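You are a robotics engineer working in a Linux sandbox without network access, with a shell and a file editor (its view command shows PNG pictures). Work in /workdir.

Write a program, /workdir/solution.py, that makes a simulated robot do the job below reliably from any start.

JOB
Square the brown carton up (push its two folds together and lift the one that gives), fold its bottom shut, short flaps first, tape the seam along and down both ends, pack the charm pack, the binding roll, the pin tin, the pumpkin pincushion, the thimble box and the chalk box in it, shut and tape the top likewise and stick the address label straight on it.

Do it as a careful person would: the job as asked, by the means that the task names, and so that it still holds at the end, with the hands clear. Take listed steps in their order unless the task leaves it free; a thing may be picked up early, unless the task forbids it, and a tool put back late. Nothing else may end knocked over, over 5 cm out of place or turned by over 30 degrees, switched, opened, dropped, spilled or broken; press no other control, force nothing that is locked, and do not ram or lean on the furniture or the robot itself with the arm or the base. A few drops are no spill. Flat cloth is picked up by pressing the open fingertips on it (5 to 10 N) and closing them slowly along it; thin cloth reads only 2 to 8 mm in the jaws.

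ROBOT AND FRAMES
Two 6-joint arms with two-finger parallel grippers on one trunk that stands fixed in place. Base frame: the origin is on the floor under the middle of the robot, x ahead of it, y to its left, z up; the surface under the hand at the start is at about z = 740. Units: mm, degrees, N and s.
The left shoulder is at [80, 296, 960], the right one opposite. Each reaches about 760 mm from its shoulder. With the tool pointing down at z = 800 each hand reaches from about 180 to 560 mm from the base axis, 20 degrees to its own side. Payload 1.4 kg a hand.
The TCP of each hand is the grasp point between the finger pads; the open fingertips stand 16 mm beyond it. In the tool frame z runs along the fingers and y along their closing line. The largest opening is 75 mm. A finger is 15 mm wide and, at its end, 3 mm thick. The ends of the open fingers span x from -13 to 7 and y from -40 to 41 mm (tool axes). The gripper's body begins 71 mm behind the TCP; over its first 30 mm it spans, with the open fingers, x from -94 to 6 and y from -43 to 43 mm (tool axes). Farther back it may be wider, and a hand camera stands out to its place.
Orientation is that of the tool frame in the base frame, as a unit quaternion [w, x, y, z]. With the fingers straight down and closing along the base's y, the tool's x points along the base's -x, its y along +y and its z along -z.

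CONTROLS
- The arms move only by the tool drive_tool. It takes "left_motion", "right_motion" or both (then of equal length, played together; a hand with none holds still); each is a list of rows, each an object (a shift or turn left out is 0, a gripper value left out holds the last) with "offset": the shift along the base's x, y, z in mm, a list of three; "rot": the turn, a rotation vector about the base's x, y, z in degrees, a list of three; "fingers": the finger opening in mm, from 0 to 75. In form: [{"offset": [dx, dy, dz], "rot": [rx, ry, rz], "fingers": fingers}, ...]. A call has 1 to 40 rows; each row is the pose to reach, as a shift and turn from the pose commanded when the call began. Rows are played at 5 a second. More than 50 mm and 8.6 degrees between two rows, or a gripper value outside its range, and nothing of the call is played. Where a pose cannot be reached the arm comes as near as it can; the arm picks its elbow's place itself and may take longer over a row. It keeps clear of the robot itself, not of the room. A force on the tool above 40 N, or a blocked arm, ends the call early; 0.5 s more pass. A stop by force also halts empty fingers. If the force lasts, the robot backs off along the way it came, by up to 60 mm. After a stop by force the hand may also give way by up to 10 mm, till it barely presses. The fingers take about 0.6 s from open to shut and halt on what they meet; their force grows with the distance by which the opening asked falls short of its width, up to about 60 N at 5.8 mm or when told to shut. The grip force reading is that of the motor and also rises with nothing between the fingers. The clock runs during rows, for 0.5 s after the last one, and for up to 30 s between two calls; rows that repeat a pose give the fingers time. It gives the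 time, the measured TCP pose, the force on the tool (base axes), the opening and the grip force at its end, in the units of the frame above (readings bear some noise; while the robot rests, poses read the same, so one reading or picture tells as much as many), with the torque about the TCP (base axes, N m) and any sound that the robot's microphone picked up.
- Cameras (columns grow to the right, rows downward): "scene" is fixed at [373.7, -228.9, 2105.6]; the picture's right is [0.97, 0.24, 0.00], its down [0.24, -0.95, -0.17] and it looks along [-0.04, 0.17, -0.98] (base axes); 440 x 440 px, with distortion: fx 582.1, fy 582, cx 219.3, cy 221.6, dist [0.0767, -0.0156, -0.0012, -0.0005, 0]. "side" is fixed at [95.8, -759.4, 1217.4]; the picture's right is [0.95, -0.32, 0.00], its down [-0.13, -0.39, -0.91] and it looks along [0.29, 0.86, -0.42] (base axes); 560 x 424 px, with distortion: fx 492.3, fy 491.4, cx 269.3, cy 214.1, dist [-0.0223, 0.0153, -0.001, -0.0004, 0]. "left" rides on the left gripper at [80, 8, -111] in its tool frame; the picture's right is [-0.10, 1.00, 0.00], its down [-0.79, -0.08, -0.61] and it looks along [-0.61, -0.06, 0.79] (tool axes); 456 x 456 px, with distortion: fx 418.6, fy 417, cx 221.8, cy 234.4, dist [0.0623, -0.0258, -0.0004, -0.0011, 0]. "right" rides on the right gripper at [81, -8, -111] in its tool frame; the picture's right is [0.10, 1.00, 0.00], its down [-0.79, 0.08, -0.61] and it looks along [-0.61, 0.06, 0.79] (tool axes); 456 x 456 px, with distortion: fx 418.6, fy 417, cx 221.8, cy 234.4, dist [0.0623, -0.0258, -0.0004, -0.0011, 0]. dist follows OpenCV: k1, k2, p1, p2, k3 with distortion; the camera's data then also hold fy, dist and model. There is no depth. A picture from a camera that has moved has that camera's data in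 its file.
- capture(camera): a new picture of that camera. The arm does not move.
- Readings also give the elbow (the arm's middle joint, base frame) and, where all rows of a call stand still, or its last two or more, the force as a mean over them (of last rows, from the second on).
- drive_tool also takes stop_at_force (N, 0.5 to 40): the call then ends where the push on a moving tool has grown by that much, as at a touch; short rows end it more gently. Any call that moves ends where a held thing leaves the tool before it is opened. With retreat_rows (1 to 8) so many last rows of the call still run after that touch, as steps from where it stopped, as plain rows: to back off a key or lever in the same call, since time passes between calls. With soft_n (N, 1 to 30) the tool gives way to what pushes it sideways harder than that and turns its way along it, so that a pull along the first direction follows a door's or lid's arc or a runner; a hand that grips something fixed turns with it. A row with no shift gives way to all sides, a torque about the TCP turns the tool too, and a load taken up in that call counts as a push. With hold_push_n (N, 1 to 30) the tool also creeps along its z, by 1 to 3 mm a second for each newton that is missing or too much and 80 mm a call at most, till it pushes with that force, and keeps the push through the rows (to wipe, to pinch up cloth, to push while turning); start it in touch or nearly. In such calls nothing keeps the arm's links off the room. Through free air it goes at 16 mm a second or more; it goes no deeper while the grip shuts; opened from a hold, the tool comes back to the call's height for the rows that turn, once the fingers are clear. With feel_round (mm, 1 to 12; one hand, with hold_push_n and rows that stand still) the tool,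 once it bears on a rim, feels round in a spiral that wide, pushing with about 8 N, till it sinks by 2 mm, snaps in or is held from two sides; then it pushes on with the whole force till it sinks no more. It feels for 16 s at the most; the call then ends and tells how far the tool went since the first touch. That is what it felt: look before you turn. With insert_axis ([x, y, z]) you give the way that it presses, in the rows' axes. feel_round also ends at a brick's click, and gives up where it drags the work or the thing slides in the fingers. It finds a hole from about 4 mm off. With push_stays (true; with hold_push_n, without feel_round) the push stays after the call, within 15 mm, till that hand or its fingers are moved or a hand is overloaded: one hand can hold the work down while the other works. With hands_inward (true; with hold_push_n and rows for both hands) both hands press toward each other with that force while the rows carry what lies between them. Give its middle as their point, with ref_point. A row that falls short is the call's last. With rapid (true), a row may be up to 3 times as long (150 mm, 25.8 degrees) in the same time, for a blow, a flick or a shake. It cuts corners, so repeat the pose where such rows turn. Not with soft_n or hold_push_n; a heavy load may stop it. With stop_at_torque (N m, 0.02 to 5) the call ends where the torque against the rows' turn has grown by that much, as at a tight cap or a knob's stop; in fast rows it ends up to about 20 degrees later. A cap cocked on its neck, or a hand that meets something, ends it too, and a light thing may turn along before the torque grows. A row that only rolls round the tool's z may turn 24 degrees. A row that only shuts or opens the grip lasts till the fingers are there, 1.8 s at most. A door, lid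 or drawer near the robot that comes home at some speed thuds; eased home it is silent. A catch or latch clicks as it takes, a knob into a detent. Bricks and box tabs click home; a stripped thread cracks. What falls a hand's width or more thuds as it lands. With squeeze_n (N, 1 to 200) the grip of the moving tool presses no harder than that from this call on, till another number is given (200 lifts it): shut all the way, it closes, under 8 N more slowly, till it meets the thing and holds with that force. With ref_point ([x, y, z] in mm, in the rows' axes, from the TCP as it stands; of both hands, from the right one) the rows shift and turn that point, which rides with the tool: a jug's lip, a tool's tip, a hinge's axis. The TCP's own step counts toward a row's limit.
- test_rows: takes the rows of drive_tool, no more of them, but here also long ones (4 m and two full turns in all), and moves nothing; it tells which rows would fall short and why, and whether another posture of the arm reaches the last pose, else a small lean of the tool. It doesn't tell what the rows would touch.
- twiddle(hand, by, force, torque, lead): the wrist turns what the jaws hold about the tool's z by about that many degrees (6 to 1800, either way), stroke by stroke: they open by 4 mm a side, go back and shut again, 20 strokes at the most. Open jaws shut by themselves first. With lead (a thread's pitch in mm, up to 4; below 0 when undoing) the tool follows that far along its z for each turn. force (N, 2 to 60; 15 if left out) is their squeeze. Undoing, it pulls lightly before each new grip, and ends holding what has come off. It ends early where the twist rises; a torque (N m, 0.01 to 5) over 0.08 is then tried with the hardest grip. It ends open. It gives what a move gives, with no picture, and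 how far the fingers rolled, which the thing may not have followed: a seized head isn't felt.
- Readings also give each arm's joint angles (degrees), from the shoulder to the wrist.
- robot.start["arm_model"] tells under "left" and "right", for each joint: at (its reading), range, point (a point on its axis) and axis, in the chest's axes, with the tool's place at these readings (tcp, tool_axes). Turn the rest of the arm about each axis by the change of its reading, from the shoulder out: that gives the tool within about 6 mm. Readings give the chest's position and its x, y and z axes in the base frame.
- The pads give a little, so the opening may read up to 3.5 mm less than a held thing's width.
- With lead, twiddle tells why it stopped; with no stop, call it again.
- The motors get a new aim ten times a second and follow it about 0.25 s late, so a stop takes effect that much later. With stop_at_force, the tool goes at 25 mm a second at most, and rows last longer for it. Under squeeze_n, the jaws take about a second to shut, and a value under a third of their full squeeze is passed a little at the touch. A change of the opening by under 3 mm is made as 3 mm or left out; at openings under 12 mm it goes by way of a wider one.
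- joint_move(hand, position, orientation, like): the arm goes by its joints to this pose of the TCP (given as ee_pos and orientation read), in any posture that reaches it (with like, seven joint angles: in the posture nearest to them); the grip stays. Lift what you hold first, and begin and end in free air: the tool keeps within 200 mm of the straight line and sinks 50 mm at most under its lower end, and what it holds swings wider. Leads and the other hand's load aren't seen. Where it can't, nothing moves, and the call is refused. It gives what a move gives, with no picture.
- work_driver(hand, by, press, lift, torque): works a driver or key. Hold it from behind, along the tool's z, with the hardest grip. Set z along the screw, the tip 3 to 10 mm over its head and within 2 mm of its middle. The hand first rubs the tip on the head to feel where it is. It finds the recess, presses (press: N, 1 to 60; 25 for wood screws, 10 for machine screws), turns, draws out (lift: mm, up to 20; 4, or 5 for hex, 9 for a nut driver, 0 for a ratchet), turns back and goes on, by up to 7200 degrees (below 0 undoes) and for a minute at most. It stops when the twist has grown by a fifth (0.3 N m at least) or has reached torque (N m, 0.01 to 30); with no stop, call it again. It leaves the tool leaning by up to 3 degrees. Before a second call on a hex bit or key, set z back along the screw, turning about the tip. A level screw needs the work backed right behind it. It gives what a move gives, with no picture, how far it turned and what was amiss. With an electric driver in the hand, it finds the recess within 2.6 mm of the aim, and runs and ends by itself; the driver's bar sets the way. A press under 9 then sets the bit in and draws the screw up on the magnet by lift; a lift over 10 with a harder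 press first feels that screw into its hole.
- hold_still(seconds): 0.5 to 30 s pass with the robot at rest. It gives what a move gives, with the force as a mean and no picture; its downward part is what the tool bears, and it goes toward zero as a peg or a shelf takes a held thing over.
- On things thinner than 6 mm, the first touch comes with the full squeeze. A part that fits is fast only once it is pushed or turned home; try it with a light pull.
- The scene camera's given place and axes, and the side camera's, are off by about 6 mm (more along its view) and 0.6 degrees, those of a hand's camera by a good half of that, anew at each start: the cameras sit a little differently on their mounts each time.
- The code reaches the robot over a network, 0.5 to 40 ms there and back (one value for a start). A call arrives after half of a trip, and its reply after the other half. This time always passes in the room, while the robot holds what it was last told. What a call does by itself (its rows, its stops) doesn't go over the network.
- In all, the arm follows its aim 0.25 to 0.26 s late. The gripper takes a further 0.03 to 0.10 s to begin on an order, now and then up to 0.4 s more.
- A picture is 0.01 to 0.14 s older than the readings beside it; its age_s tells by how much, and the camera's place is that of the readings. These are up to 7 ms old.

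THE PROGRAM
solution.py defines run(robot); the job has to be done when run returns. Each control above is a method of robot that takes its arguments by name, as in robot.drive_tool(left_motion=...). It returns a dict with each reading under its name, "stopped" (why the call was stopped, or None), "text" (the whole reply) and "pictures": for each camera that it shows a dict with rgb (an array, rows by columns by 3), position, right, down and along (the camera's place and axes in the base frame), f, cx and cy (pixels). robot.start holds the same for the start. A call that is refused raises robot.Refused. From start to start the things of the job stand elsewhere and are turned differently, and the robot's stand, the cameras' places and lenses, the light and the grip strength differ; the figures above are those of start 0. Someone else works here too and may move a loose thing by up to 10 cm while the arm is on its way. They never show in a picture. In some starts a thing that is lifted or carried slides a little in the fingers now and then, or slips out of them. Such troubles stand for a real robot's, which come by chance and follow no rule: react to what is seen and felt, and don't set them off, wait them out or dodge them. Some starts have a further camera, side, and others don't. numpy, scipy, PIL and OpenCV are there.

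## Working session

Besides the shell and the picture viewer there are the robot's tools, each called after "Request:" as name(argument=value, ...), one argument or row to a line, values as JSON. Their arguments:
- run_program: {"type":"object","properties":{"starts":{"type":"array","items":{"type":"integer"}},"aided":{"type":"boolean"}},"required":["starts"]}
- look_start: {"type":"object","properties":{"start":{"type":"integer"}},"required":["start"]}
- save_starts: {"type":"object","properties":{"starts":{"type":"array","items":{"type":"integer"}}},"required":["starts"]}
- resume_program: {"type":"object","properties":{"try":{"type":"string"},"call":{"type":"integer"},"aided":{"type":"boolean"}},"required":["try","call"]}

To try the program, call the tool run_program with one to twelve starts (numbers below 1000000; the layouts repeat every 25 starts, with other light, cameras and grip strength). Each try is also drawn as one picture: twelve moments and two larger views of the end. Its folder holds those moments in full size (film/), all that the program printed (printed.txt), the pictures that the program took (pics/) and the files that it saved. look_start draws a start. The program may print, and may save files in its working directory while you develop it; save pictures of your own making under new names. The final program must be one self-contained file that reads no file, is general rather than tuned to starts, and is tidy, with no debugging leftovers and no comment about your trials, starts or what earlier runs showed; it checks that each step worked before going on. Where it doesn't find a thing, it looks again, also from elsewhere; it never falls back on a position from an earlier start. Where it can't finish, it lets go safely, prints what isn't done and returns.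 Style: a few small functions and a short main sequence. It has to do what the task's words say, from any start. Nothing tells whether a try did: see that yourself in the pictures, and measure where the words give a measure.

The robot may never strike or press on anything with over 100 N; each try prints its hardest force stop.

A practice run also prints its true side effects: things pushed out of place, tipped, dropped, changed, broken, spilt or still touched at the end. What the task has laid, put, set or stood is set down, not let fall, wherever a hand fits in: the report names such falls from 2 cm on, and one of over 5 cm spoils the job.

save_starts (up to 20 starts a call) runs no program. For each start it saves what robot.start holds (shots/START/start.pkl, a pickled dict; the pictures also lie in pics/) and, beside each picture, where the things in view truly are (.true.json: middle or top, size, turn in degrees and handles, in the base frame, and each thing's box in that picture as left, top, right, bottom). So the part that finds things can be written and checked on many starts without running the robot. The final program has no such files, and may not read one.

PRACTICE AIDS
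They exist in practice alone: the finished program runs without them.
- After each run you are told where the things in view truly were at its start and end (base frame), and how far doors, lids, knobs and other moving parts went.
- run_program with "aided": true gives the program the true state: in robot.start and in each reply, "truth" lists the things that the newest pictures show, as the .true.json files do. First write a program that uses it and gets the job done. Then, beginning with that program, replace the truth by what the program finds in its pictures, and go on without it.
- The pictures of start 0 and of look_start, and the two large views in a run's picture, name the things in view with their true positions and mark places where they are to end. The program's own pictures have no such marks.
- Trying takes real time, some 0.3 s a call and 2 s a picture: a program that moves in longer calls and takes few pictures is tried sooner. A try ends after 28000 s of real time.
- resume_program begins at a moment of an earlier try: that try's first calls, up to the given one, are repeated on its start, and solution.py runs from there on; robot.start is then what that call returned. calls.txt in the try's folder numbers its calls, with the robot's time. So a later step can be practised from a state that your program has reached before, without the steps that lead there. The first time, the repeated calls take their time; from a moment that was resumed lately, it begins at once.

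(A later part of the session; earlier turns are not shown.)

View /workdir/v/a.png

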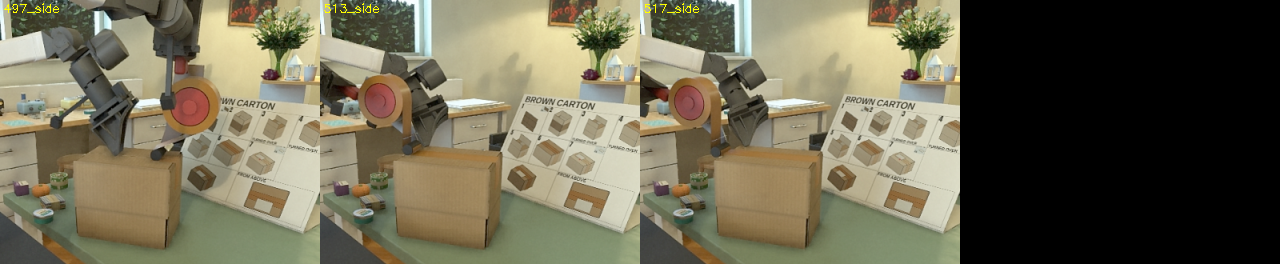

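```bash
cd /workdir && wc -l src/*.py && cat src/base.py src/plan.py
```

```text
  331 src/base.py
  412 src/carton.py
   67 src/dev.py
   52 src/dev0.py
  276 src/goods.py
   76 src/main.py
  212 src/plan.py
  246 src/sight.py
  146 src/tape.py
  222 src/things.py
 2040 total
import contextlib
import dataclasses
import functools
import itertools
import math
import re

import cv2
import numpy as np
from scipy.spatial.distance import cdist
from scipy.spatial.transform import Rotation

TABLE = 740.0
X, Y, Z = np.eye(3)
FINGERTIPS = 16 * Z  # in tool axes
SIDE = {"left": 1.0, "right": -1.0}
OTHER = {"left": "right", "right": "left"}
LIMITS = np.array([[-148, 173], [-88, 118], [20, 175], [-88, 88], [2, 178], [-118, 118]], float)
SAG = np.array([0, 0.055, 0.07, 0.3, 0.9, 0])  # degrees for each N m at a joint
PLAY = 0.1  # degrees of slack either way in the first joint
FRICTION = np.array([0.3, 0.7, 0.7, 0.07, 0.03, 0.03])  # N m
STIFFNESS = np.radians([80, 80, 80, 10, 10, 10])  # N m for each degree that a motor trails its aim


class Failed(Exception):
    """A step could not be done."""


class NoRoom(Failed):
    """A thing was left where it is, for want of room."""


def check(condition, trouble):
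    if not condition:
        raise Failed(trouble)


# ---------------------------------------------------------------- geometry

def vec(*a):
    return np.array(a, float)


def norm(v):
    return float(np.linalg.norm(v))


def unit(v):
    return np.asarray(v, float) / norm(v)


def wrap(deg, period=360.0):
    return (deg + period / 2) % period - period / 2


def cos(deg):
    return np.cos(np.radians(deg))


def sin(deg):
    return np.sin(np.radians(deg))


def heading(v):
    return math.degrees(math.atan2(v[1], v[0]))


def rotmat(v):
    return cv2.Rodrigues(np.radians(np.asarray(v, float)))[0]


def rotvec(R):
    return np.degrees(Rotation.from_matrix(R).as_rotvec())


class Pose:
    """A place and an orientation; pose * pose chains them and pose * points moves points."""

    def __init__(self, p=(0, 0, 0), R=None):
        self.p = np.array(p, float)
        self.R = np.eye(3) if R is None else R

    def __mul__(self, other):
        if isinstance(other, Pose):
            return Pose(self.p + self.R @ other.p, self.R @ other.R)
        return np.asarray(other, float) @ self.R.T + self.p

    def __add__(self, shift):
        return Pose(self.p + shift, self.R)

    def inv(self):
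        return Pose(-self.R.T @ self.p, self.R.T)

    def toward(self, other, share):
        return Pose(self.p + share * (other.p - self.p), rotmat(share * rotvec(other.R @ self.R.T)) @ self.R)

    def gap(self, other):
        """Millimetres and degrees to another pose."""
        return norm(other.p - self.p), norm(rotvec(other.R @ self.R.T))


def axes(along, camera_side):
    """Tool axes with the fingers along one direction and the camera toward another."""
    z = unit(along)
    x = unit(camera_side - z * np.dot(camera_side, z))
    return np.column_stack([x, np.cross(z, x), z])


DOWN = axes(-Z, -X)


# ---------------------------------------------------------------- arm model

def shoulder(hand):
    return vec(60, 300 * SIDE[hand], 960)


def joints(hand, pose):
    """Joint angles for a pose, and by how many degrees they keep inside their ranges."""
    s, R = SIDE[hand], pose.R
    w = pose.p - 166.3 * R[:, 2] - 44.0 * R[:, 0] - shoulder(hand)
    az = math.atan2(w[1], w[0])
    c, n = math.cos(az), math.sin(az)
    A = np.array([[c, n, 0], [-n, c, 0], [0, 0, 1]]) @ R
    yaw = math.asin(max(-1.0, min(1.0, A[1, 2])))
    pitch = math.atan2(-A[2, 2], A[0, 2])
    roll = math.atan2(A[1, 0], A[1, 1])
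    r = math.hypot(w[0], w[1]) - 20 - 74 * math.cos(pitch)
    h = w[2] + 74 * math.sin(pitch)
    reach = math.hypot(r, h)
    d = min(max(reach, 20.0), 516.0)
    lift = math.atan2(r, h) - math.acos((264 ** 2 + d * d - 252.24 ** 2) / (528 * d))
    elbow = math.pi - math.acos((264 ** 2 + 252.24 ** 2 - d * d) / (528 * 252.24)) + 0.24017
    q = np.degrees([-s * az, lift, elbow, pitch + math.pi / 2 - lift - elbow,
                    math.pi / 2 + s * yaw, -s * roll])
    return q, min((q - LIMITS[:, 0]).min(), (LIMITS[:, 1] - q).min(), 515 - reach)


def forward(hand, q):
    """The tool's pose at these joint angles, and each joint's point and axis."""
    s = SIDE[hand]
    links = ((shoulder(hand), -s * Z, q[0]), (20 * X, Y, q[1]), (264 * Z, Y, q[2] - 90),
             (vec(245, 0, 60), Y, q[3]), (74 * X, s * Z, q[4] - 90), (0 * X, -s * X, q[5]))
    p, R, points, hinges = np.zeros(3), np.eye(3), [], []
    for shift, axis, angle in links:
        p = p + R @ shift
        points.append(p)
        hinges.append(R @ axis)
        R = R @ rotmat(axis * angle)
    tool = Pose(p + R @ vec(166.3, 0, -44), R @ np.column_stack([-Z, Y, X]))
    return tool, np.array(points), np.array(hinges)


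def sag(hand, q):
    """How far each joint gives under the arm's own weight."""
    tool, P, A = forward(hand, q)
    centres = np.array([(P[1] + P[2]) / 2, (P[2] + P[3]) / 2, P[4], P[4] + 20 * tool.R[:, 2], P[4] + 80 * tool.R[:, 2]])
    weights = vec(1.3, 0.9, 0.45, 0.35, 0.6) * 9.81e-3
    moments = np.array([weights[max(j - 1, 0):] @ (centres[max(j - 1, 0):] - P[j]) for j in range(6)])
    return SAG * (moments[:, 0] * A[:, 1] - moments[:, 1] * A[:, 0])


def subdivide(hands, a, b):
    """Even steps between two sets of joint angles, each short enough for one row."""
    count, haste = 0.5, 2
    while haste > 1:
        count = math.ceil(count * haste)
        steps = np.linspace(a, b, count + 1)
        ways = [[forward(hand, q[k])[0] for q in steps] for k, hand in enumerate(hands)]
        haste = np.max([p.gap(q) / vec(44, 7.6) for way in ways for p, q in zip(way, way[1:])])
    return steps[1:]


class Arm:
    """One arm, with the errors between what its motors read and where it truly is."""

    def __init__(self, name):
        self.name = name
        self.motors = np.zeros(6)
        self.errors = np.zeros(15)  # joint offsets, base shift, camera shift, camera turn
        self.push = np.zeros(3)  # the force that the tool is to exert
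        self.point = FINGERTIPS  # where on the tool it does so
        self.carried = None  # the name of what it carries, and the grasp
        self.load = (0.0, np.zeros(3))  # the weight carried, and where on the tool
        self.held = np.zeros((0, 4))  # balls that fill what is carried, in tool axes
        self.idle = True  # whether it may be sent out of the other arm's way
        self.astray = False  # whether a stop has left its aim known only roughly

    def true(self, q):
        return forward(self.name, q + self.errors[:6] + sag(self.name, q))[0] + self.errors[6:9]

    def angles(self, pose):
        q = joints(self.name, pose + -self.errors[6:9])[0] - self.errors[:6]
        return q - sag(self.name, q)

    def command(self, pose, push):
        """The motor angles to aim at for the soft arm to stand at a pose while it pushes."""
        q = self.angles(pose)
        tool, P, A = forward(self.name, q)
        moments = np.cross(tool * self.point - P, push) + np.cross(tool * self.load[1] - P, Z * self.load[0])
        torques = (moments * A).sum(1) / 1000
        return np.clip(q + torques / STIFFNESS + torques * SAG, *LIMITS.T)

    def give(self, way):
        """The millimetres that the working point yields to a newton in a direction."""
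        tool, P, A = forward(self.name, self.angles(self.goal))
        return (np.cross(A, tool * self.point - P) @ way) ** 2 @ np.radians(1 / STIFFNESS) / 1000

    @property
    def lag(self):
        return self.goal * self.point - self.pose * self.point

    def margin(self, pose):
        q, room = joints(self.name, pose + -self.errors[6:9])
        q = q - self.errors[:6]
        return min(room, (q - LIMITS[:, 0]).min(), (LIMITS[:, 1] - q).min(), (q[2] - 35) / 2)

    def update(self, reply):
        w, x, y, z = reply[self.name + "_orientation"]
        self.read = Pose(reply[self.name + "_ee_pos"], Rotation.from_quat([x, y, z, w]).as_matrix())
        q = joints(self.name, self.read)[0]
        self.motors = vec(np.clip(self.motors[0], q[0] - PLAY, q[0] + PLAY), *q[1:])
        self.force = np.array(reply[self.name + "_wrist_force"])
        self.width = reply[self.name + "_gripper_width"]

    @property
    def q(self):
        """The joint angles, less what the joints give under the tool's push."""
        torques = STIFFNESS * (joints(self.name, self.aim)[0] - self.motors)
        return self.motors - SAG * (torques - np.clip(torques, -FRICTION, FRICTION))

    @property
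    def pose(self):
        return self.true(self.q)


class Rig:
    """The robot, driven in true poses."""

    def __init__(self, robot):
        self.robot = robot
        self.left, self.right = Arm("left"), Arm("right")
        self.arms = {"left": self.left, "right": self.right}
        self.errors = np.zeros(6)  # shift and turn of the scene camera
        self.things = {}  # the blocks that each known thing fills
        self.frames = {}  # where each was last seen
        self.homes = {}  # and where first
        self.carton = None
        self.spot = None  # the frame on the table in which the carton is worked on
        self.table = None  # a map of the table
        self.note(robot.start)
        for arm in self.arms.values():
            arm.aim = arm.read
            arm.goal = arm.pose

    def blocks(self, *but):
        return [b for name, blocks in self.things.items() if name not in but for b in blocks]

    def note(self, reply):
        self.reply = reply
        for arm in self.arms.values():
            arm.update(reply)

    def play(self, tracks, fingers=None, **options):
        """Plays a list of (pose, push) for each hand, easing in and out."""
        arms = [self.arms[name] for name in tracks]
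        stations = [[joints(arm.name, arm.aim)[0]] + [arm.command(*row) for row in tracks[arm.name]] for arm in arms]
        stations = np.array(stations).swapaxes(0, 1)
        for arm in arms:
            arm.idle = False
        steps = [stations[0]] + [q for a, b in zip(stations, stations[1:]) for q in subdivide(list(tracks), a, b)]
        for first in range(0, len(steps) - 1, 38):
            q = np.pad(steps[first:first + 39], ((1, 2), (0, 0), (0, 0)), "edge")
            aims = [[forward(name, a)[0] for a in (q[:-2, k] + q[1:-1, k] + q[2:, k]) / 3] for k, name in enumerate(tracks)]
            for arm, poses in zip(arms, aims):
                rows = [{"offset": (a.p - arm.aim.p).tolist(), "rot": rotvec(a.R @ arm.aim.R.T).tolist()} for a in poses]
                if fingers and arm.name in fingers:
                    rows[0]["fingers"] = float(fingers[arm.name])
                options[arm.name + "_motion"] = rows
            self.note(self.robot.drive_tool(**options))
            if self.reply["stopped"] or "as far as the arm can" in self.reply["text"]:
                for arm in self.arms.values() if self.reply["stopped"] else arms:
                    arm.aim, arm.astray = arm.read, True
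                    arm.goal, arm.push = arm.pose, np.zeros(3)
                raise Failed("an arm was stopped")
            for arm, poses in zip(arms, aims):
                arm.aim, (arm.goal, arm.push) = poses[-1], tracks[arm.name][-1]

    def settle(self, arm):
        """Tells an arm in free air its aim outright, so that rows count from a known pose again."""
        x, y, z, w = Rotation.from_matrix(arm.aim.R).as_quat()
        with contextlib.suppress(self.robot.Refused):
            self.note(self.robot.joint_move(hand=arm.name, position=arm.aim.p.tolist(), orientation=[w, x, y, z]))
            arm.astray = False

    def move(self, speed=150, spin=36, fingers=None, push=None, rest=0, **goals):
        """Moves the hands in straight lines through their waypoints, in step; a new push builds up on the first leg."""
        ways = {name: goals.pop(name) for name in SIDE if name in goals}
        ways = {name: [self.arms[name].goal] + (w if isinstance(w, list) else [w]) for name, w in ways.items()}
        pushes = {name: (self.arms[name].push, (push or {}).get(name, np.zeros(3))) for name in ways}
        tracks = {name: [] for name in ways}
        for k in range(1, max(map(len, ways.values()))):
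            legs = {name: (w[min(k - 1, len(w) - 1)], w[min(k, len(w) - 1)]) for name, w in ways.items()}
            far, angle = np.max([a.gap(b) for a, b in legs.values()], axis=0)
            change = max(norm(b - a) for a, b in pushes.values()) if k == 1 else 0
            rows = max(1, math.ceil(5 * max(far / speed, angle / spin) + change / 4 - 0.01))
            for name, (a, b) in legs.items():
                old, new = pushes[name]
                tracks[name] += [(a.toward(b, s), new if k > 1 else old + s * (new - old)) for s in np.arange(1, rows + 1) / rows]
        self.play({name: t + t[-1:] * rest for name, t in tracks.items()}, fingers, **goals)

    def lead(self, hand, poses, ways=None, limit=20, near=4, backed=False):
        """Leads a hand through poses against a spring, pushing each way as hard as it takes; the other hand may back it."""
        arm, other = self.arms[hand], self.arms[OTHER[hand]]
        force = norm(arm.push)
        for pose, way in zip(poses, ways or itertools.repeat(-Z)):
            for _ in range(6):
                backing = other.push * Z - force * way * (X + Y) if backed else other.push
                self.move(speed=60, push={hand: force * way, other.name: backing}, **{hand: pose}, **{other.name: other.goal} if backed else {})
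                lag = arm.lag @ way
                force = np.clip(force + 1.5 * lag / (arm.give(way) + 0.3), 0, limit)
                if abs(lag) < near:
                    break
            check(lag < 14, "something is in a hand's way")

    def wait(self, seconds):
        self.note(self.robot.hold_still(seconds=seconds))

    def grip(self, rows=2, squeeze=None, **widths):
        options = {} if squeeze is None else {"squeeze_n": squeeze}
        self.play({name: [(self.arms[name].goal, self.arms[name].push)] * rows for name in widths}, widths, **options)


# ---------------------------------------------------------------- keeping clear

CUBE = np.array(list(itertools.product((-1, 1), repeat=3)))


class Block:
    """A box-shaped obstacle."""

    def __init__(self, pose, size):
        self.pose, self.half = pose, np.asarray(size, float) / 2

    @property
    def corners(self):
        return self.pose * (CUBE * self.half)


def upright(p, yaw=0.0):
    return Pose(p, rotmat(yaw * Z))


def tip(p, R):
    """The tool pose with these axes whose fingertips are at p."""
    return Pose(p - 16 * R[:, 2], R)


def attitudes(hand, p, leans=(10, 22, 34, 46, 58, 68), turns=range(-90, 91, 30), rolls=range(-100, 101, 25)):
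    """Tool axes to choose from at a point: leaning away from the shoulder, turned to either side, and rolled."""
    out = heading(p - shoulder(hand))
    return [rotmat((out + t) * Z) @ rotmat(-a * Y) @ rotmat((r - t) * Z) @ DOWN for a in leans for t in turns for r in rolls]


def sticks(R, normal):
    """Whether fingertips with these axes meet a face with their pads; the rest of a finger is slippery."""
    x, y, z = normal @ R
    return abs(x) < -0.9 * z and abs(y) < sin(55)


@functools.cache
def gripper_balls(width):
    """Balls (x, y, z, radius) that fill the gripper in tool axes, the fingertips first."""
    finger = ((16, 2, (-5, 4)), (0, 4.5, (-19, -8, 2)), (-18, 7.5, (-32, -16, -1)), (-34, 10, (-52, -28, -4)), (-52, 12, (-84, -58, -32, -6)))
    balls = [(x, s * (width / 2 + r), z, r) for z, r, xs in finger for x in xs for s in (1, -1)]
    balls += [(x, y, -68, 13) for x in (-82, -57, -32, -7) for y in (-31, 0, 31)]
    balls += [(-44, 0, z, 31) for z in (-95, -120, -145, -170)]
    return np.array(balls + [(x, 0, -117, 8) for x in (0, 20, 40, 60)] + [(88, 0, -113, 22)], float)


def lowest(pose, width):
    """The height of the gripper's lowest point."""
    balls = gripper_balls(round(width))
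    return ((pose * balls[:, :3])[:, 2] - balls[:, 3]).min()


def arm_balls(arm, pose, width):
    """Balls that fill the gripper, the wrist and the arm, and last what it holds."""
    s, q = SIDE[arm.name], joints(arm.name, pose)[0]
    out = vec(cos(q[0]), -s * sin(q[0]), 0)
    pitch = q[1:4].sum() - 90
    ahead, above = out * cos(pitch) - Z * sin(pitch), out * sin(pitch) + Z * cos(pitch)
    wrist = pose * vec(-44, 0, -166.3)
    root = shoulder(arm.name) + 20 * out
    elbow = root + 264 * (out * sin(q[1]) + Z * cos(q[1]))
    shares = np.array([[0], [0.2], [0.4], [0.6], [0.8]])
    links = np.vstack([wrist + 40 * above, wrist + 80 * above, wrist - 37 * ahead,
                       (wrist - 74 * ahead) * (1 - shares) + elbow * shares, elbow * (1 - shares) + root * shares])
    balls = gripper_balls(round(width))
    return (np.vstack([pose * balls[:, :3], links, pose * arm.held[:, :3]]),
            np.concatenate([balls[:, 3], np.full(len(links), 38), arm.held[:, 3]]))


def distances(points, blocks):
    """Signed distance from each point to the nearest block."""
    p, R, half = (np.array(a) for a in zip(*((b.pose.p, b.pose.R, b.half) for b in blocks)))
    d = np.abs((points - p[:, None]) @ R) - half[:, None]
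    return (np.linalg.norm(np.maximum(d, 0), axis=2) + np.minimum(d.max(2), 0)).min(0)


def lining(blocks):
    """Balls (x, y, z, radius) that line the sides of some lying blocks."""
    balls = []
    for block in blocks:
        radius = max(10, block.half.min())
        xs, ys = (np.linspace(-1, 1, 1 + math.ceil(half / radius)) for half in block.half[:2])
        centres = block.pose * ([(x, y, 0) for x in xs for y in ys if 1 in (abs(x), abs(y))] * (block.half - radius))
        balls.append(np.insert(centres, 3, radius, 1))
    return np.vstack(balls)


def apart(blocks, others):
    """The gap between two sets of blocks."""
    balls = lining(blocks)
    return (distances(balls[:, :3], others) - balls[:, 3]).min()


def between(one, other):
    """The gap between two sets of balls."""
    return (cdist(one[0], other[0]) - one[1][:, None] - other[1]).min()


BODY = [Block(Pose(p), size) for p, size in (((55, 300, 930), (115, 115, 140)), ((55, -300, 930), (115, 115, 140)),
                                             ((40, 0, 845), (260, 860, 80)), ((-55, 0, 1300), (80, 80, 900)))]


def gap(arm, pose, width, blocks, touched=(), other=None):
    """The millimetres that an arm keeps from everything; its fingertips may meet the table and what is touched."""
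    points, radii = balls = arm_balls(arm, pose, width)
    gaps = [(points[10:, 2] - radii[10:]).min() + 8 - TABLE, (distances(points[:56], BODY) - radii[:56]).min()]
    if blocks:
        gaps.append((distances(points, blocks) - radii).min())
    if touched:
        gaps.append((distances(points[16:], touched) - radii[16:]).min())
    if other:
        gaps.append(between(balls, other) - 10)
    return min(gaps)


def room(arm, pose, *surroundings):
    """The least that a pose leaves to spare, in degrees of a joint or in millimetres."""
    margin = arm.margin(pose)
    return margin - 50 if margin < 0 else min(margin, gap(arm, pose, *surroundings))


def route(start, end, spare):
    """Joint angles that lead from start to end and keep clear, grown as a tree from either end."""
    ends = [(q, spare(q) - 2) for q in (start, end)]

    def free(a, b):
        steps = np.linspace(a, b, 2 + int(np.abs(b - a).max() / 2))
        return all(spare(q) >= min(20, *(least + norm(q - e) / 2 for e, least in ends)) for q in steps[::-1])

    if free(start, end):
        return [start, end]
    trees, rng = ([[start]], [[end]]), np.random.default_rng(0)
    for k in range(1500):
        mine, theirs = trees[k % 2], trees[1 - k % 2]
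        way = mine[int(len(mine) * rng.random() ** 2)]
        q = np.clip(way[-1] + rng.normal(0, 1, 6) * rng.uniform(5, 30), LIMITS[:, 0] + 8, LIMITS[:, 1] - 8)
        if free(way[-1], q):
            mine.append(way + [q])
            near = min(theirs, key=lambda w: norm(w[-1] - q))
            if free(q, near[-1]):
                return (mine[-1] + near[::-1])[::-1 if k % 2 else 1]
    raise Failed("no free way for the arm")


def partner(g, hand):
    """The balls of the other arm, unless it can make way."""
    other = g.arms[OTHER[hand]]
    return None if other.idle else arm_balls(other, other.pose, other.width)


def travel(g, hand, goal, width=None):
    """Takes a hand to a pose, clear of everything, and sets its fingers."""
    arm, other, blocks = g.arms[hand], g.arms[OTHER[hand]], g.blocks()
    start, end = arm.angles(arm.goal), arm.angles(goal)
    if width is not None and width < arm.width - 5:
        g.grip(**{hand: width})
    arm.idle, balls = False, arm_balls(other, other.pose, other.width)
    if other.idle and min(between(arm_balls(arm, arm.true(q), 75), balls) for q in np.linspace(start, end, 12)) < 50:
        park(g, other.name)
        balls = arm_balls(other, other.pose, other.width)

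    def spare(q):
        pose = forward(hand, q)[0]
        sound = norm(joints(hand, pose)[0] - q) < 1 and norm((pose * vec(-44, 0, -166) - shoulder(hand))[:2]) > 70
        return gap(arm, arm.true(q), max(arm.width, width or 0), blocks, (), balls) if sound else -np.inf

    if arm.margin(goal) < -5 or spare(end) < -5:
        raise Failed(f"the {hand} hand cannot get to {np.round(goal.p)}")
    g.play({hand: [(arm.true(q), 0 * Z) for q in route(start, end, spare)[1:]]}, None if width is None else {hand: width})
    if arm.astray:
        g.settle(arm)


def best(options, rate):
    """The option whose worst rating is highest, and that rating; rate yields an option's ratings one by one."""
    winner, record = None, -np.inf
    for option in options:
        worst = np.inf
        for rating in rate(option):
            worst = min(worst, rating)
            if worst <= record:
                break
        else:
            winner, record = option, worst
    return winner, record


def choose(g, hand, ways, width, *touched):
    """Of some ways, the best ones first, one that the hand can follow clear of all but the things that it is to touch."""
    surroundings = g.blocks(*touched), [b for name in touched for b in g.things[name]], partner(g, hand)

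    def rate(option):
        yield 15 - 8 * option[0] / len(ways)
        yield from (room(g.arms[hand], pose, width, *surroundings) for pose in option[1])

    (number, way), rating = best(enumerate(ways), rate)
    log("chose", number, "of", len(ways), rating)
    check(rating > -3, f"the {hand} hand has no room at {np.round(way[0].p)}")
    return way


PARK = {hand: Pose((230, 480 * s, 990), rotmat(30 * s * Z) @ DOWN) for hand, s in SIDE.items()}


def park(g, *hands):
    for hand in hands or SIDE:
        if g.arms[hand].goal.gap(PARK[hand])[0] > 20:
            travel(g, hand, PARK[hand])
        g.arms[hand].idle = True
```

```bash
cd /workdir && cat src/tape.py src/main.py src/dev.py; cat exp/x1.py; cat mk lg st exp/go
```

```text
# ---------------------------------------------------------------- taping

TAPING = Pose((-52, -17, 30), axes(vec(sin(10), 0, -cos(10)), X))  # the grasp of the gun, with the camera over its roll
ROLLER = vec(141, -50, 29)


def heard(g, sound):
    return re.search(rf"\b{sound}\b", g.reply["text"]) is not None


def turn_gun(g):
    """Lays the gun down beside the work spot, turned so that the right hand can grasp it for taping."""
    def slack(frame):
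        yield g.right.margin(frame * TAPING) - 3
        yield apart(bulk("gun", frame), work_space(g))
        yield from reaching(g, "right", "gun", frame, TAPING)

    def rate(frame):
        yield 14 - np.dot(gun.gap(frame), (1 / 40, 1 / 60))
        yield g.right.margin(frame * grasps("gun", 0)[0])
        yield from slack(frame)
        yield 50 * on_table(g, frame * vec((-50, 0, 0), (30, 70, 0), (30, -60, 0))) - 30
        yield apart(bulk("gun", frame), g.blocks("gun"))

    for _ in range(3):
        gun = g.frames["gun"] or locate(g, "gun")
        if min(slack(gun)) > -3:
            return
        frames = [upright(g.homes["gun"].p + (x, y, 0), yaw) for x in range(-160, 121, 20) for y in range(-140, 101, 20) for yaw in range(0, 121, 8)]
        frame, rating = best(frames, rate)
        log("rest", np.round(frame.p - gun.p)[:2], heading(frame.R[:, 0]), rating)
        check(rating > -3, "there is no room to turn the gun")
        shift(g, "gun", [frame])
    raise Failed("the gun cannot be grasped for taping")


def rolling(rim, along, height, turn):
    """The right hand with the gun's roller at a place in the seam's plane; a positive turn lets the handle trail."""
    R = rotmat(turn * X) @ np.column_stack([-Z, -Y, -X])
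    return rim * Pose((0, along, height), R) * Pose(-ROLLER) * TAPING


def roll(g, stations, ahead=0, down=0, speed=40):
    """Takes the roller through some stations with a push along the seam or downward; tells whether tape came off."""
    arm, rim = g.right, g.carton.rim
    push, poses = vec(0, ahead, -down), [rolling(rim, *station) for station in stations]
    target, ripped = poses[-1] * arm.point, False
    for _ in range(4):
        g.move(speed=speed, spin=25, push=dict(right=rim.R @ push), right=poses)
        ripped, miss = ripped or heard(g, "rip"), (target - arm.pose * arm.point) @ rim.R
        log("roll", stations[-1], np.round(-miss), np.round(arm.force @ rim.R))
        check(norm(miss) < 28, "the roller has left its way")
        if norm(miss[push == 0]) < 4.5:
            break
        poses = [arm.goal + rim.R @ (0.9 * miss * (push == 0))]
    return ripped


def lift_off(g):
    g.move(left=[g.left.goal, g.left.goal + g.carton.rim.R @ (0, 15, 30)])
    g.left.idle = True


def hold_seam(g):
    """Presses both long flaps shut with the left hand, a fingertip on each."""
    def pose(height, lean=50):
        return tip(g.carton.rim * vec(0, 32, height), g.carton.leaning(-88, lean))

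    ajar = min(g.carton.flaps[::2]) < 70
    travel(g, "left", pose(75), 75)
    for height, width in ((40, 58), (26, 36), (13, 28), (5, 28)):
        g.lead("left", [pose(height)], limit=15, near=5)
        state(g, "seam %.0f" % norm(g.left.push))
        check(height > 20 or not ajar or norm(g.left.push) > 2, "the fingers have missed the flaps")
        g.grip(left=width)
    g.move(push=dict(left=g.left.push - 3 * Z), left=pose(5, 32))
    bear_down(g)
    state(g, "seam held", True)
    believe(g, g.carton.but(flaps=(90,) * 4))


def hold_aside(g):
    """Holds the carton down on the far side of the seam, clear of the gun's way over its left end."""
    rim, blocks = g.carton.rim, g.things["carton"]
    way = [arm_balls(g.right, rolling(rim, *station), 22) for station in ((60, 14, -58), (115, 14, -58), (113, -55, -58), (120, -55, -35))]
    way = [np.concatenate(column) for column in zip(*way)]
    options = [tip(rim * vec(55, 72, 3), R) for R in attitudes("left", rim.p, range(20, 66, 9), range(-90, 16, 15)) if sticks(R, Z)]
    pose, rating = best(options, lambda pose: [room(g.left, pose, 0, (), blocks), between([a[16:] for a in arm_balls(g.left, pose, 0)], way)])
    log("aside", pose.R[:, 2] @ rim.R * 10, rating)
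    travel(g, "left", pose * Pose(-25 * Z) + 10 * Z, 0)
    g.move(speed=50, left=pose)
    bear_down(g)


def lay_tape(g):
    """Rolls tape up the right end of the carton, along the seam and down the left end, and cuts it."""
    travel(g, "right", rolling(g.carton.rim, -150, -20, 42))
    roll(g, [(-120, -45, 42)], speed=60)
    bear_down(g, -4)
    stuck = [roll(g, [(-114, -46, 42), (-114, -44, 42), (-114, -11, 42)], ahead=6.5, speed=20)]
    state(g, "wall", True)
    believe(g, g.carton.but(rim=g.carton.rim * Pose(-g.right.lag @ g.carton.rim.R * Y)))
    roll(g, [(-117, -10, 42), (-116, 10, 35), (-104, 19, 20), (-91, 17, 5)])
    bear_down(g)
    stuck.append(roll(g, [(-86, 13, 5), (-58, 13, 5)], down=7, speed=30))
    state(g, "mid", True)
    lift_off(g)
    park(g, "left")
    roll(g, [(10, 13, -10), (50, 14, -58)], down=7, speed=30)
    hold_aside(g)
    stuck.append(roll(g, [(92, 14, -58)], down=7))
    state(g, "end", True)
    roll(g, [(98, 16, -58), (122, 17, -58)])
    side(g); g.robot.capture(camera='scene')
    roll(g, [(123, -10, -58)])
    side(g); g.robot.capture(camera='scene')
    bear_down(g, 3)
    stuck.append(roll(g, [(115, -11, -58), (115, -45, -58)], ahead=-6.5, speed=25))
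    state(g, "down", True); g.robot.capture(camera='scene')
    for turn in (-45, -35, -25, -15):
        g.move(spin=25, push=dict(right=g.right.push), right=rolling(g.carton.rim, 115, -55, turn))
        state(g, "cut %d" % turn, True)
        if heard(g, "snap"):
            break
    g.move(speed=60, right=[g.right.goal, rolling(g.carton.rim, 140, -48, turn)])
    lift_off(g)
    state(g, "taped %s" % stuck, True)
    return all(stuck)


def tape(g):
    """Tapes the folded flaps at the rim shut, and lays the gun down where it was taken from."""
    bring_back(g)
    turn_gun(g)
    pick(g, "gun", lambda frame: ("right", TAPING))
    g.right.point = TAPING.inv() * ROLLER
    track(g, g.carton, hands=["left"], skew=1)
    hold_seam(g)
    stuck = lay_tape(g)
    g.right.point = FINGERTIPS
    park(g, "left")
    put(g, "right", g.frames["gun"])
    flaps = track(g, g.carton, g.carton.folded({FAR: 50, NEAR: 50}), skew=1, bent=[FAR, NEAR]).flaps
    check(stuck and min(flaps) > 75, "the tape does not hold")


# ---------------------------------------------------------------- the job

TRIES = 4


def free_hand(g, hand):
    """Takes a hand off the work, and lays down what it carries or looks for what it has lost."""
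    arm, carried = g.arms[hand], g.arms[hand].carried
    arm.point = FINGERTIPS
    if carried and holds(arm, *carried):
        g.move(speed=80, **{hand: arm.goal + max(30, TABLE + 240 - arm.goal.p[2]) * Z})
        return put(g, hand, g.frames[carried[0]])
    if carried:
        note(g, carried[0], placed((*arm.goal.p[:2], 0)))
    let_go(g, hand, min(75, arm.width + 20))
    g.move(speed=80, **{hand: [arm.goal * Pose(-45 * Z), arm.goal * Pose(-45 * Z) + 40 * Z]})
    park(g, hand)


def recover(g):
    """Frees both hands after some trouble, and looks where things are now."""
    with contextlib.suppress(Failed):
        g.move(left=g.left.pose, right=g.right.pose)
    for hand in ("left", "right", "left"):
        with contextlib.suppress(Failed):
            if g.arms[hand].goal.gap(PARK[hand])[0] > 20 or g.arms[hand].carried:
                free_hand(g, hand)
    with contextlib.suppress(Failed):
        if g.carton:
            track(g, g.carton, bent=range(4))
    g.frames.update({name: None for name in ("gun", *GOODS) if g.frames.get(name) and not packed(g, name)})


def attempt(g, step, *details):
    """Tries a step a few times; tells whether it has worked."""
    for _ in range(TRIES):
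        try:
            log("STEP", DEV.n, step.__name__, *details)
            step(g, *details)
            return True
        except (Failed, g.robot.Refused) as trouble:
            log("TROUBLE", trouble)
            print("Trouble:", trouble)
            recover(g)
    return False


def tidy_up(g):
    """Puts the tape gun back where it was found, and the hands out of the way."""
    if "gun" in g.homes and np.any(locate(g, "gun", ["right"]).gap(g.homes["gun"]) > vec(20, 12)):
        shift(g, "gun", [g.homes["gun"]])
        check(np.all(locate(g, "gun", ["right"]).gap(g.homes["gun"]) < vec(30, 20)), "the gun is not back in its place")
    park(g)


SHUTTING = [(fold_short_flap, LEFT), (fold_short_flap, RIGHT), (fold_long_flap, FAR), (fold_long_flap, NEAR)]
JOB = {"find the things": [(get_ready,)],
       "square the carton up": [(open_flat,), (square_up,)],
       "fold the bottom shut": [(turn_gun,), (stand_up,), *SHUTTING],
       "tape the bottom": [(tape,)],
       "turn the carton over": [(lay_down,), (stand_up,)],
       **{f"pack the {name}": [(pack, name)] for name in STOWAGE},
       "fold the top shut": SHUTTING,
       "tape the top": [(tape,)],
       "stick the label on": [(stick_label,)]}


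def run(robot):
    g, to_do = Rig(robot), list(JOB)
    while to_do and all(attempt(g, *step) for step in JOB[to_do[0]]):
        to_do.pop(0)
    if not attempt(g, tidy_up):
        to_do.append("put the tape gun back")
    print("Not done: " + "; ".join(to_do) if to_do else "The job is done.")

import pickle, re, base64, io, time, zlib
np.set_printoptions(precision=1, suppress=True, linewidth=200)
TRIES = 2; RESUME = None; ARMS = False
class DEV:
    n = 0; g = None; T = {}; views = []; said = []; f = None
def log(*a):
    print(re.sub(r'\[ +', '[', re.sub(' +', ' ', ' '.join('%.1f' % x if isinstance(x, float) else str(x) for x in a))), file=DEV.f, flush=True)
class _Pk(pickle.Pickler):
    def persistent_id(s, o):
        if type(o).__name__ in ('Pose', 'Block', 'View', 'Carton', 'Good', 'Floor', 'Arm', 'Spot') and not isinstance(o, type): return (type(o).__name__, dict(o.__dict__))
class _Up(pickle.Unpickler):
    def persistent_load(s, i):
        o = globals()[i[0]].__new__(globals()[i[0]]); o.__dict__.update(i[1]); return o
def dumps(o): b = io.BytesIO(); _Pk(b).dump(o); return b.getvalue()
def loads(b): return _Up(io.BytesIO(b)).load()
def keep(g):
    pickle.dump((DEV.n, zlib.compress(dumps(({h: dict(a.__dict__) for h, a in g.arms.items()}, {k: v for k, v in g.__dict__.items() if k not in ('robot', 'arms', 'left', 'right', 'reply', 'views')})))), DEV.st); DEV.st.flush()
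class Taped:
    def __init__(s, robot): s.r = robot
    def __getattr__(s, k):
        f = getattr(s.r, k)
        if k in ('start', 'Refused'): return f
        def call(**kw):
            keep(DEV.g) if DEV.g else 0
            r = f(**kw); DEV.n += 1
            DEV.last = {t['name']: t for t in r.get('truth', [])} if k == 'capture' else {}; DEV.T.update(DEV.last); DEV.seen = {n: (t, i) for n, (t, i) in getattr(DEV, 'seen', {}).items() if i > DEV.n - 7}; DEV.seen.update({n: (t, DEV.n) for n, t in DEV.last.items()}); DEV.fresh = {n: t for n, (t, i) in DEV.seen.items()}
            odd = [l for l in r['text'].split('\n') if not l.startswith(('t:', 'left_', 'right_', 'chest', 'left joints', 'right joints', 'taken', 'truth', 'stops so'))]
            if odd or r['stopped']: log('  #%d' % DEV.n, k, r['stopped'], odd)
            return r
        return call
_rig, _view = Rig.__init__, View.__init__
def _rig2(g, robot):
    DEV.f = open('log.txt', 'w'); DEV.st = open('states.bin', 'wb'); DEV.vf = open('views.bin', 'wb')
    _rig(g, Taped(robot)); DEV.g = g
    if RESUME:
        DEV.n = RESUME[0]
        arms, rest = loads(zlib.decompress(base64.b64decode(RESUME[1])))
        for h, d in arms.items(): g.arms[h].__dict__.update(d)
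        g.__dict__.update(rest)
def _view2(v, g, name):
    _view(v, g, name); v.truth = DEV.last; v.n = DEV.n
    pickle.dump(dumps(v), DEV.vf); DEV.vf.flush()
Rig.__init__, View.__init__ = _rig2, _view2
def side(g):
    if 'side' in g.robot.start['pictures'] or RESUME:
        try: g.robot.capture(camera='side')
        except g.robot.Refused: pass
def state(g, tag='', pic=False, show=('brown carton',)):
    if pic: side(g)
    o = []
    for n, t in sorted(DEV.T.items()):
        if 'now' in t: o.append(''.join(w[0] for w in n.split()[2:]).upper()[:2] + '=%d' % t['now'])
        elif n in show: o.append('%s%s y%d t%d' % (n.split()[-1], np.array(t['centre'], int), t['yaw'], t['tilt']))
    a = ' | '.join('%s %s e%s F%s w%.0f' % (h[0], np.round(m.pose * m.point).astype(int), np.round(-m.lag).astype(int), np.round(m.force).astype(int), m.width) for h, m in g.arms.items() if m.goal.gap(PARK[h])[0] > 30)
    log('#%d' % DEV.n, tag, a if ARMS else '', ' '.join(x for x in o if x not in DEV.said and not x.endswith(('=0', '=1')))); DEV.said = o
def _off(c):
    m = c.rim * (-51 * Z); W = [t['centre'] for n, t in DEV.fresh.items() if n == 'brown carton' or n.endswith('wall')]
    B = np.array([b.pose.p for b in c.blocks()[::3]]); e = [B[cdist([w], B).argmin()] - w for w in W]
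    t = DEV.fresh.get('brown carton'); y = heading(c.rim.R[:, 1])
    return '%s yaw %.0f err %s %s' % (np.round(m), y - 90, np.mean(e, 0) if e else '', '%.1f' % wrap(y - t['yaw'], 180) if t else '')
DEV.off = _off; DEV.fresh = {}

def steps(g, first=0, last=99, tries=True):
    for n, s in list(enumerate([s for v in JOB.values() for s in v] + [(tidy_up,)]))[first:last + 1]:
        if not tries: s[0](g, *s[1:])
        elif not attempt(g, *s): break

def run(robot):
    g = Rig(robot)
    try:
        globals().update(ARMS=True)
        g.move(push=dict(left=-12 * Z), left=tip(g.carton.rim * vec(0, 28, 5), g.carton.leaning(-88, 32))); bear_down(g)
        log(lay_tape(g))
        g.right.point = FINGERTIPS; park(g, "left"); put(g, "right", g.frames["gun"])
        track(g, g.carton, g.carton.folded({FAR: 50, NEAR: 50}), skew=1, bent=[FAR, NEAR]); side(g)
        log('TAPED', DEV.n)
        steps(g, 10, 13, tries=False)
    except Failed as e: log('FAILED', e); side(g)
    keep(g)
#!/usr/bin/env python3
# mk files... [@run:call]   (dev build);  mk final
import sys,pickle,base64,glob,os,py_compile,re
os.chdir('/workdir')
fs=[a for a in sys.argv[1:] if a[0]!='@' and a!='final']
core=[f'src/{n}.py' for n in 'base plan sight things carton tape goods main'.split() if os.path.exists(f'src/{n}.py')]
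if 'final' in sys.argv:
    s=''.join(l for f in core for l in open(f) if not re.match(r'\s*(log|state|side)\(',l))
else: s=''.join(open(f).read() for f in core+['src/dev.py']+fs)
for a in sys.argv[1:]:
    if a[0]=='@':
        r,c,*k=a[1:].split(':'); d=glob.glob(f'runs/{r}*')[0] if '_' not in r else f'runs/{r.replace("_","_start")}'; f=open(d+'/states.bin','rb'); S={}
        try:
            while 1: n,b=pickle.load(f); S[n]=b
        except EOFError: pass
        s+='\nRESUME = (%s, %r)\n'%(c,base64.b64encode(S[int((k or [c])[0])])); print(d)
open('solution.py','w').write(s); py_compile.compile('solution.py',doraise=True)
#!/bin/bash
# lg [from-pattern] [start]: logs of the newest run_program call
cd /workdir; N=$(ls -dt runs/*/ | head -1 | cut -d/ -f2 | cut -d_ -f1)
for R in runs/${N}_*${2:+start$2}/; do echo "== $R"; sed -n "/${1:-.}/,\$p" $R/log.txt | sed 's/\. / /g; s/\.\]/]/g' | cut -c1-220; done
#!/usr/bin/env python3
# st RUN from to [step]: working points, lags, pushes and forces in the rim frame
exec(open('/workdir/off.py').read())
a=sys.argv
for n in range(int(a[2]),int(a[3])+1,int((a+[1])[4])):
    g=rig_of(a[1],n); r=g.carton.rim
    print(n,' | '.join(re.sub(r'\[ ','[',re.sub(' +',' ','%s e%s P%s F%s w%d'%(*[np.round(v).astype(int) for v in(r.inv()*(m.pose*m.point),-m.lag@r.R,m.push@r.R,m.force@r.R)],m.width))) for m in g.arms.values() if not m.idle))
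#!/bin/bash
# exp/go 'statements' [@RUN_START:CALL]
cd /workdir; cat > exp/cur.py <<F

def run(robot):
    g = Rig(robot)
    try: $1
    except Failed as e: log('FAILED', e); side(g)
    log('END', DEV.n); keep(g)
F
./mk exp/cur.py $2
```

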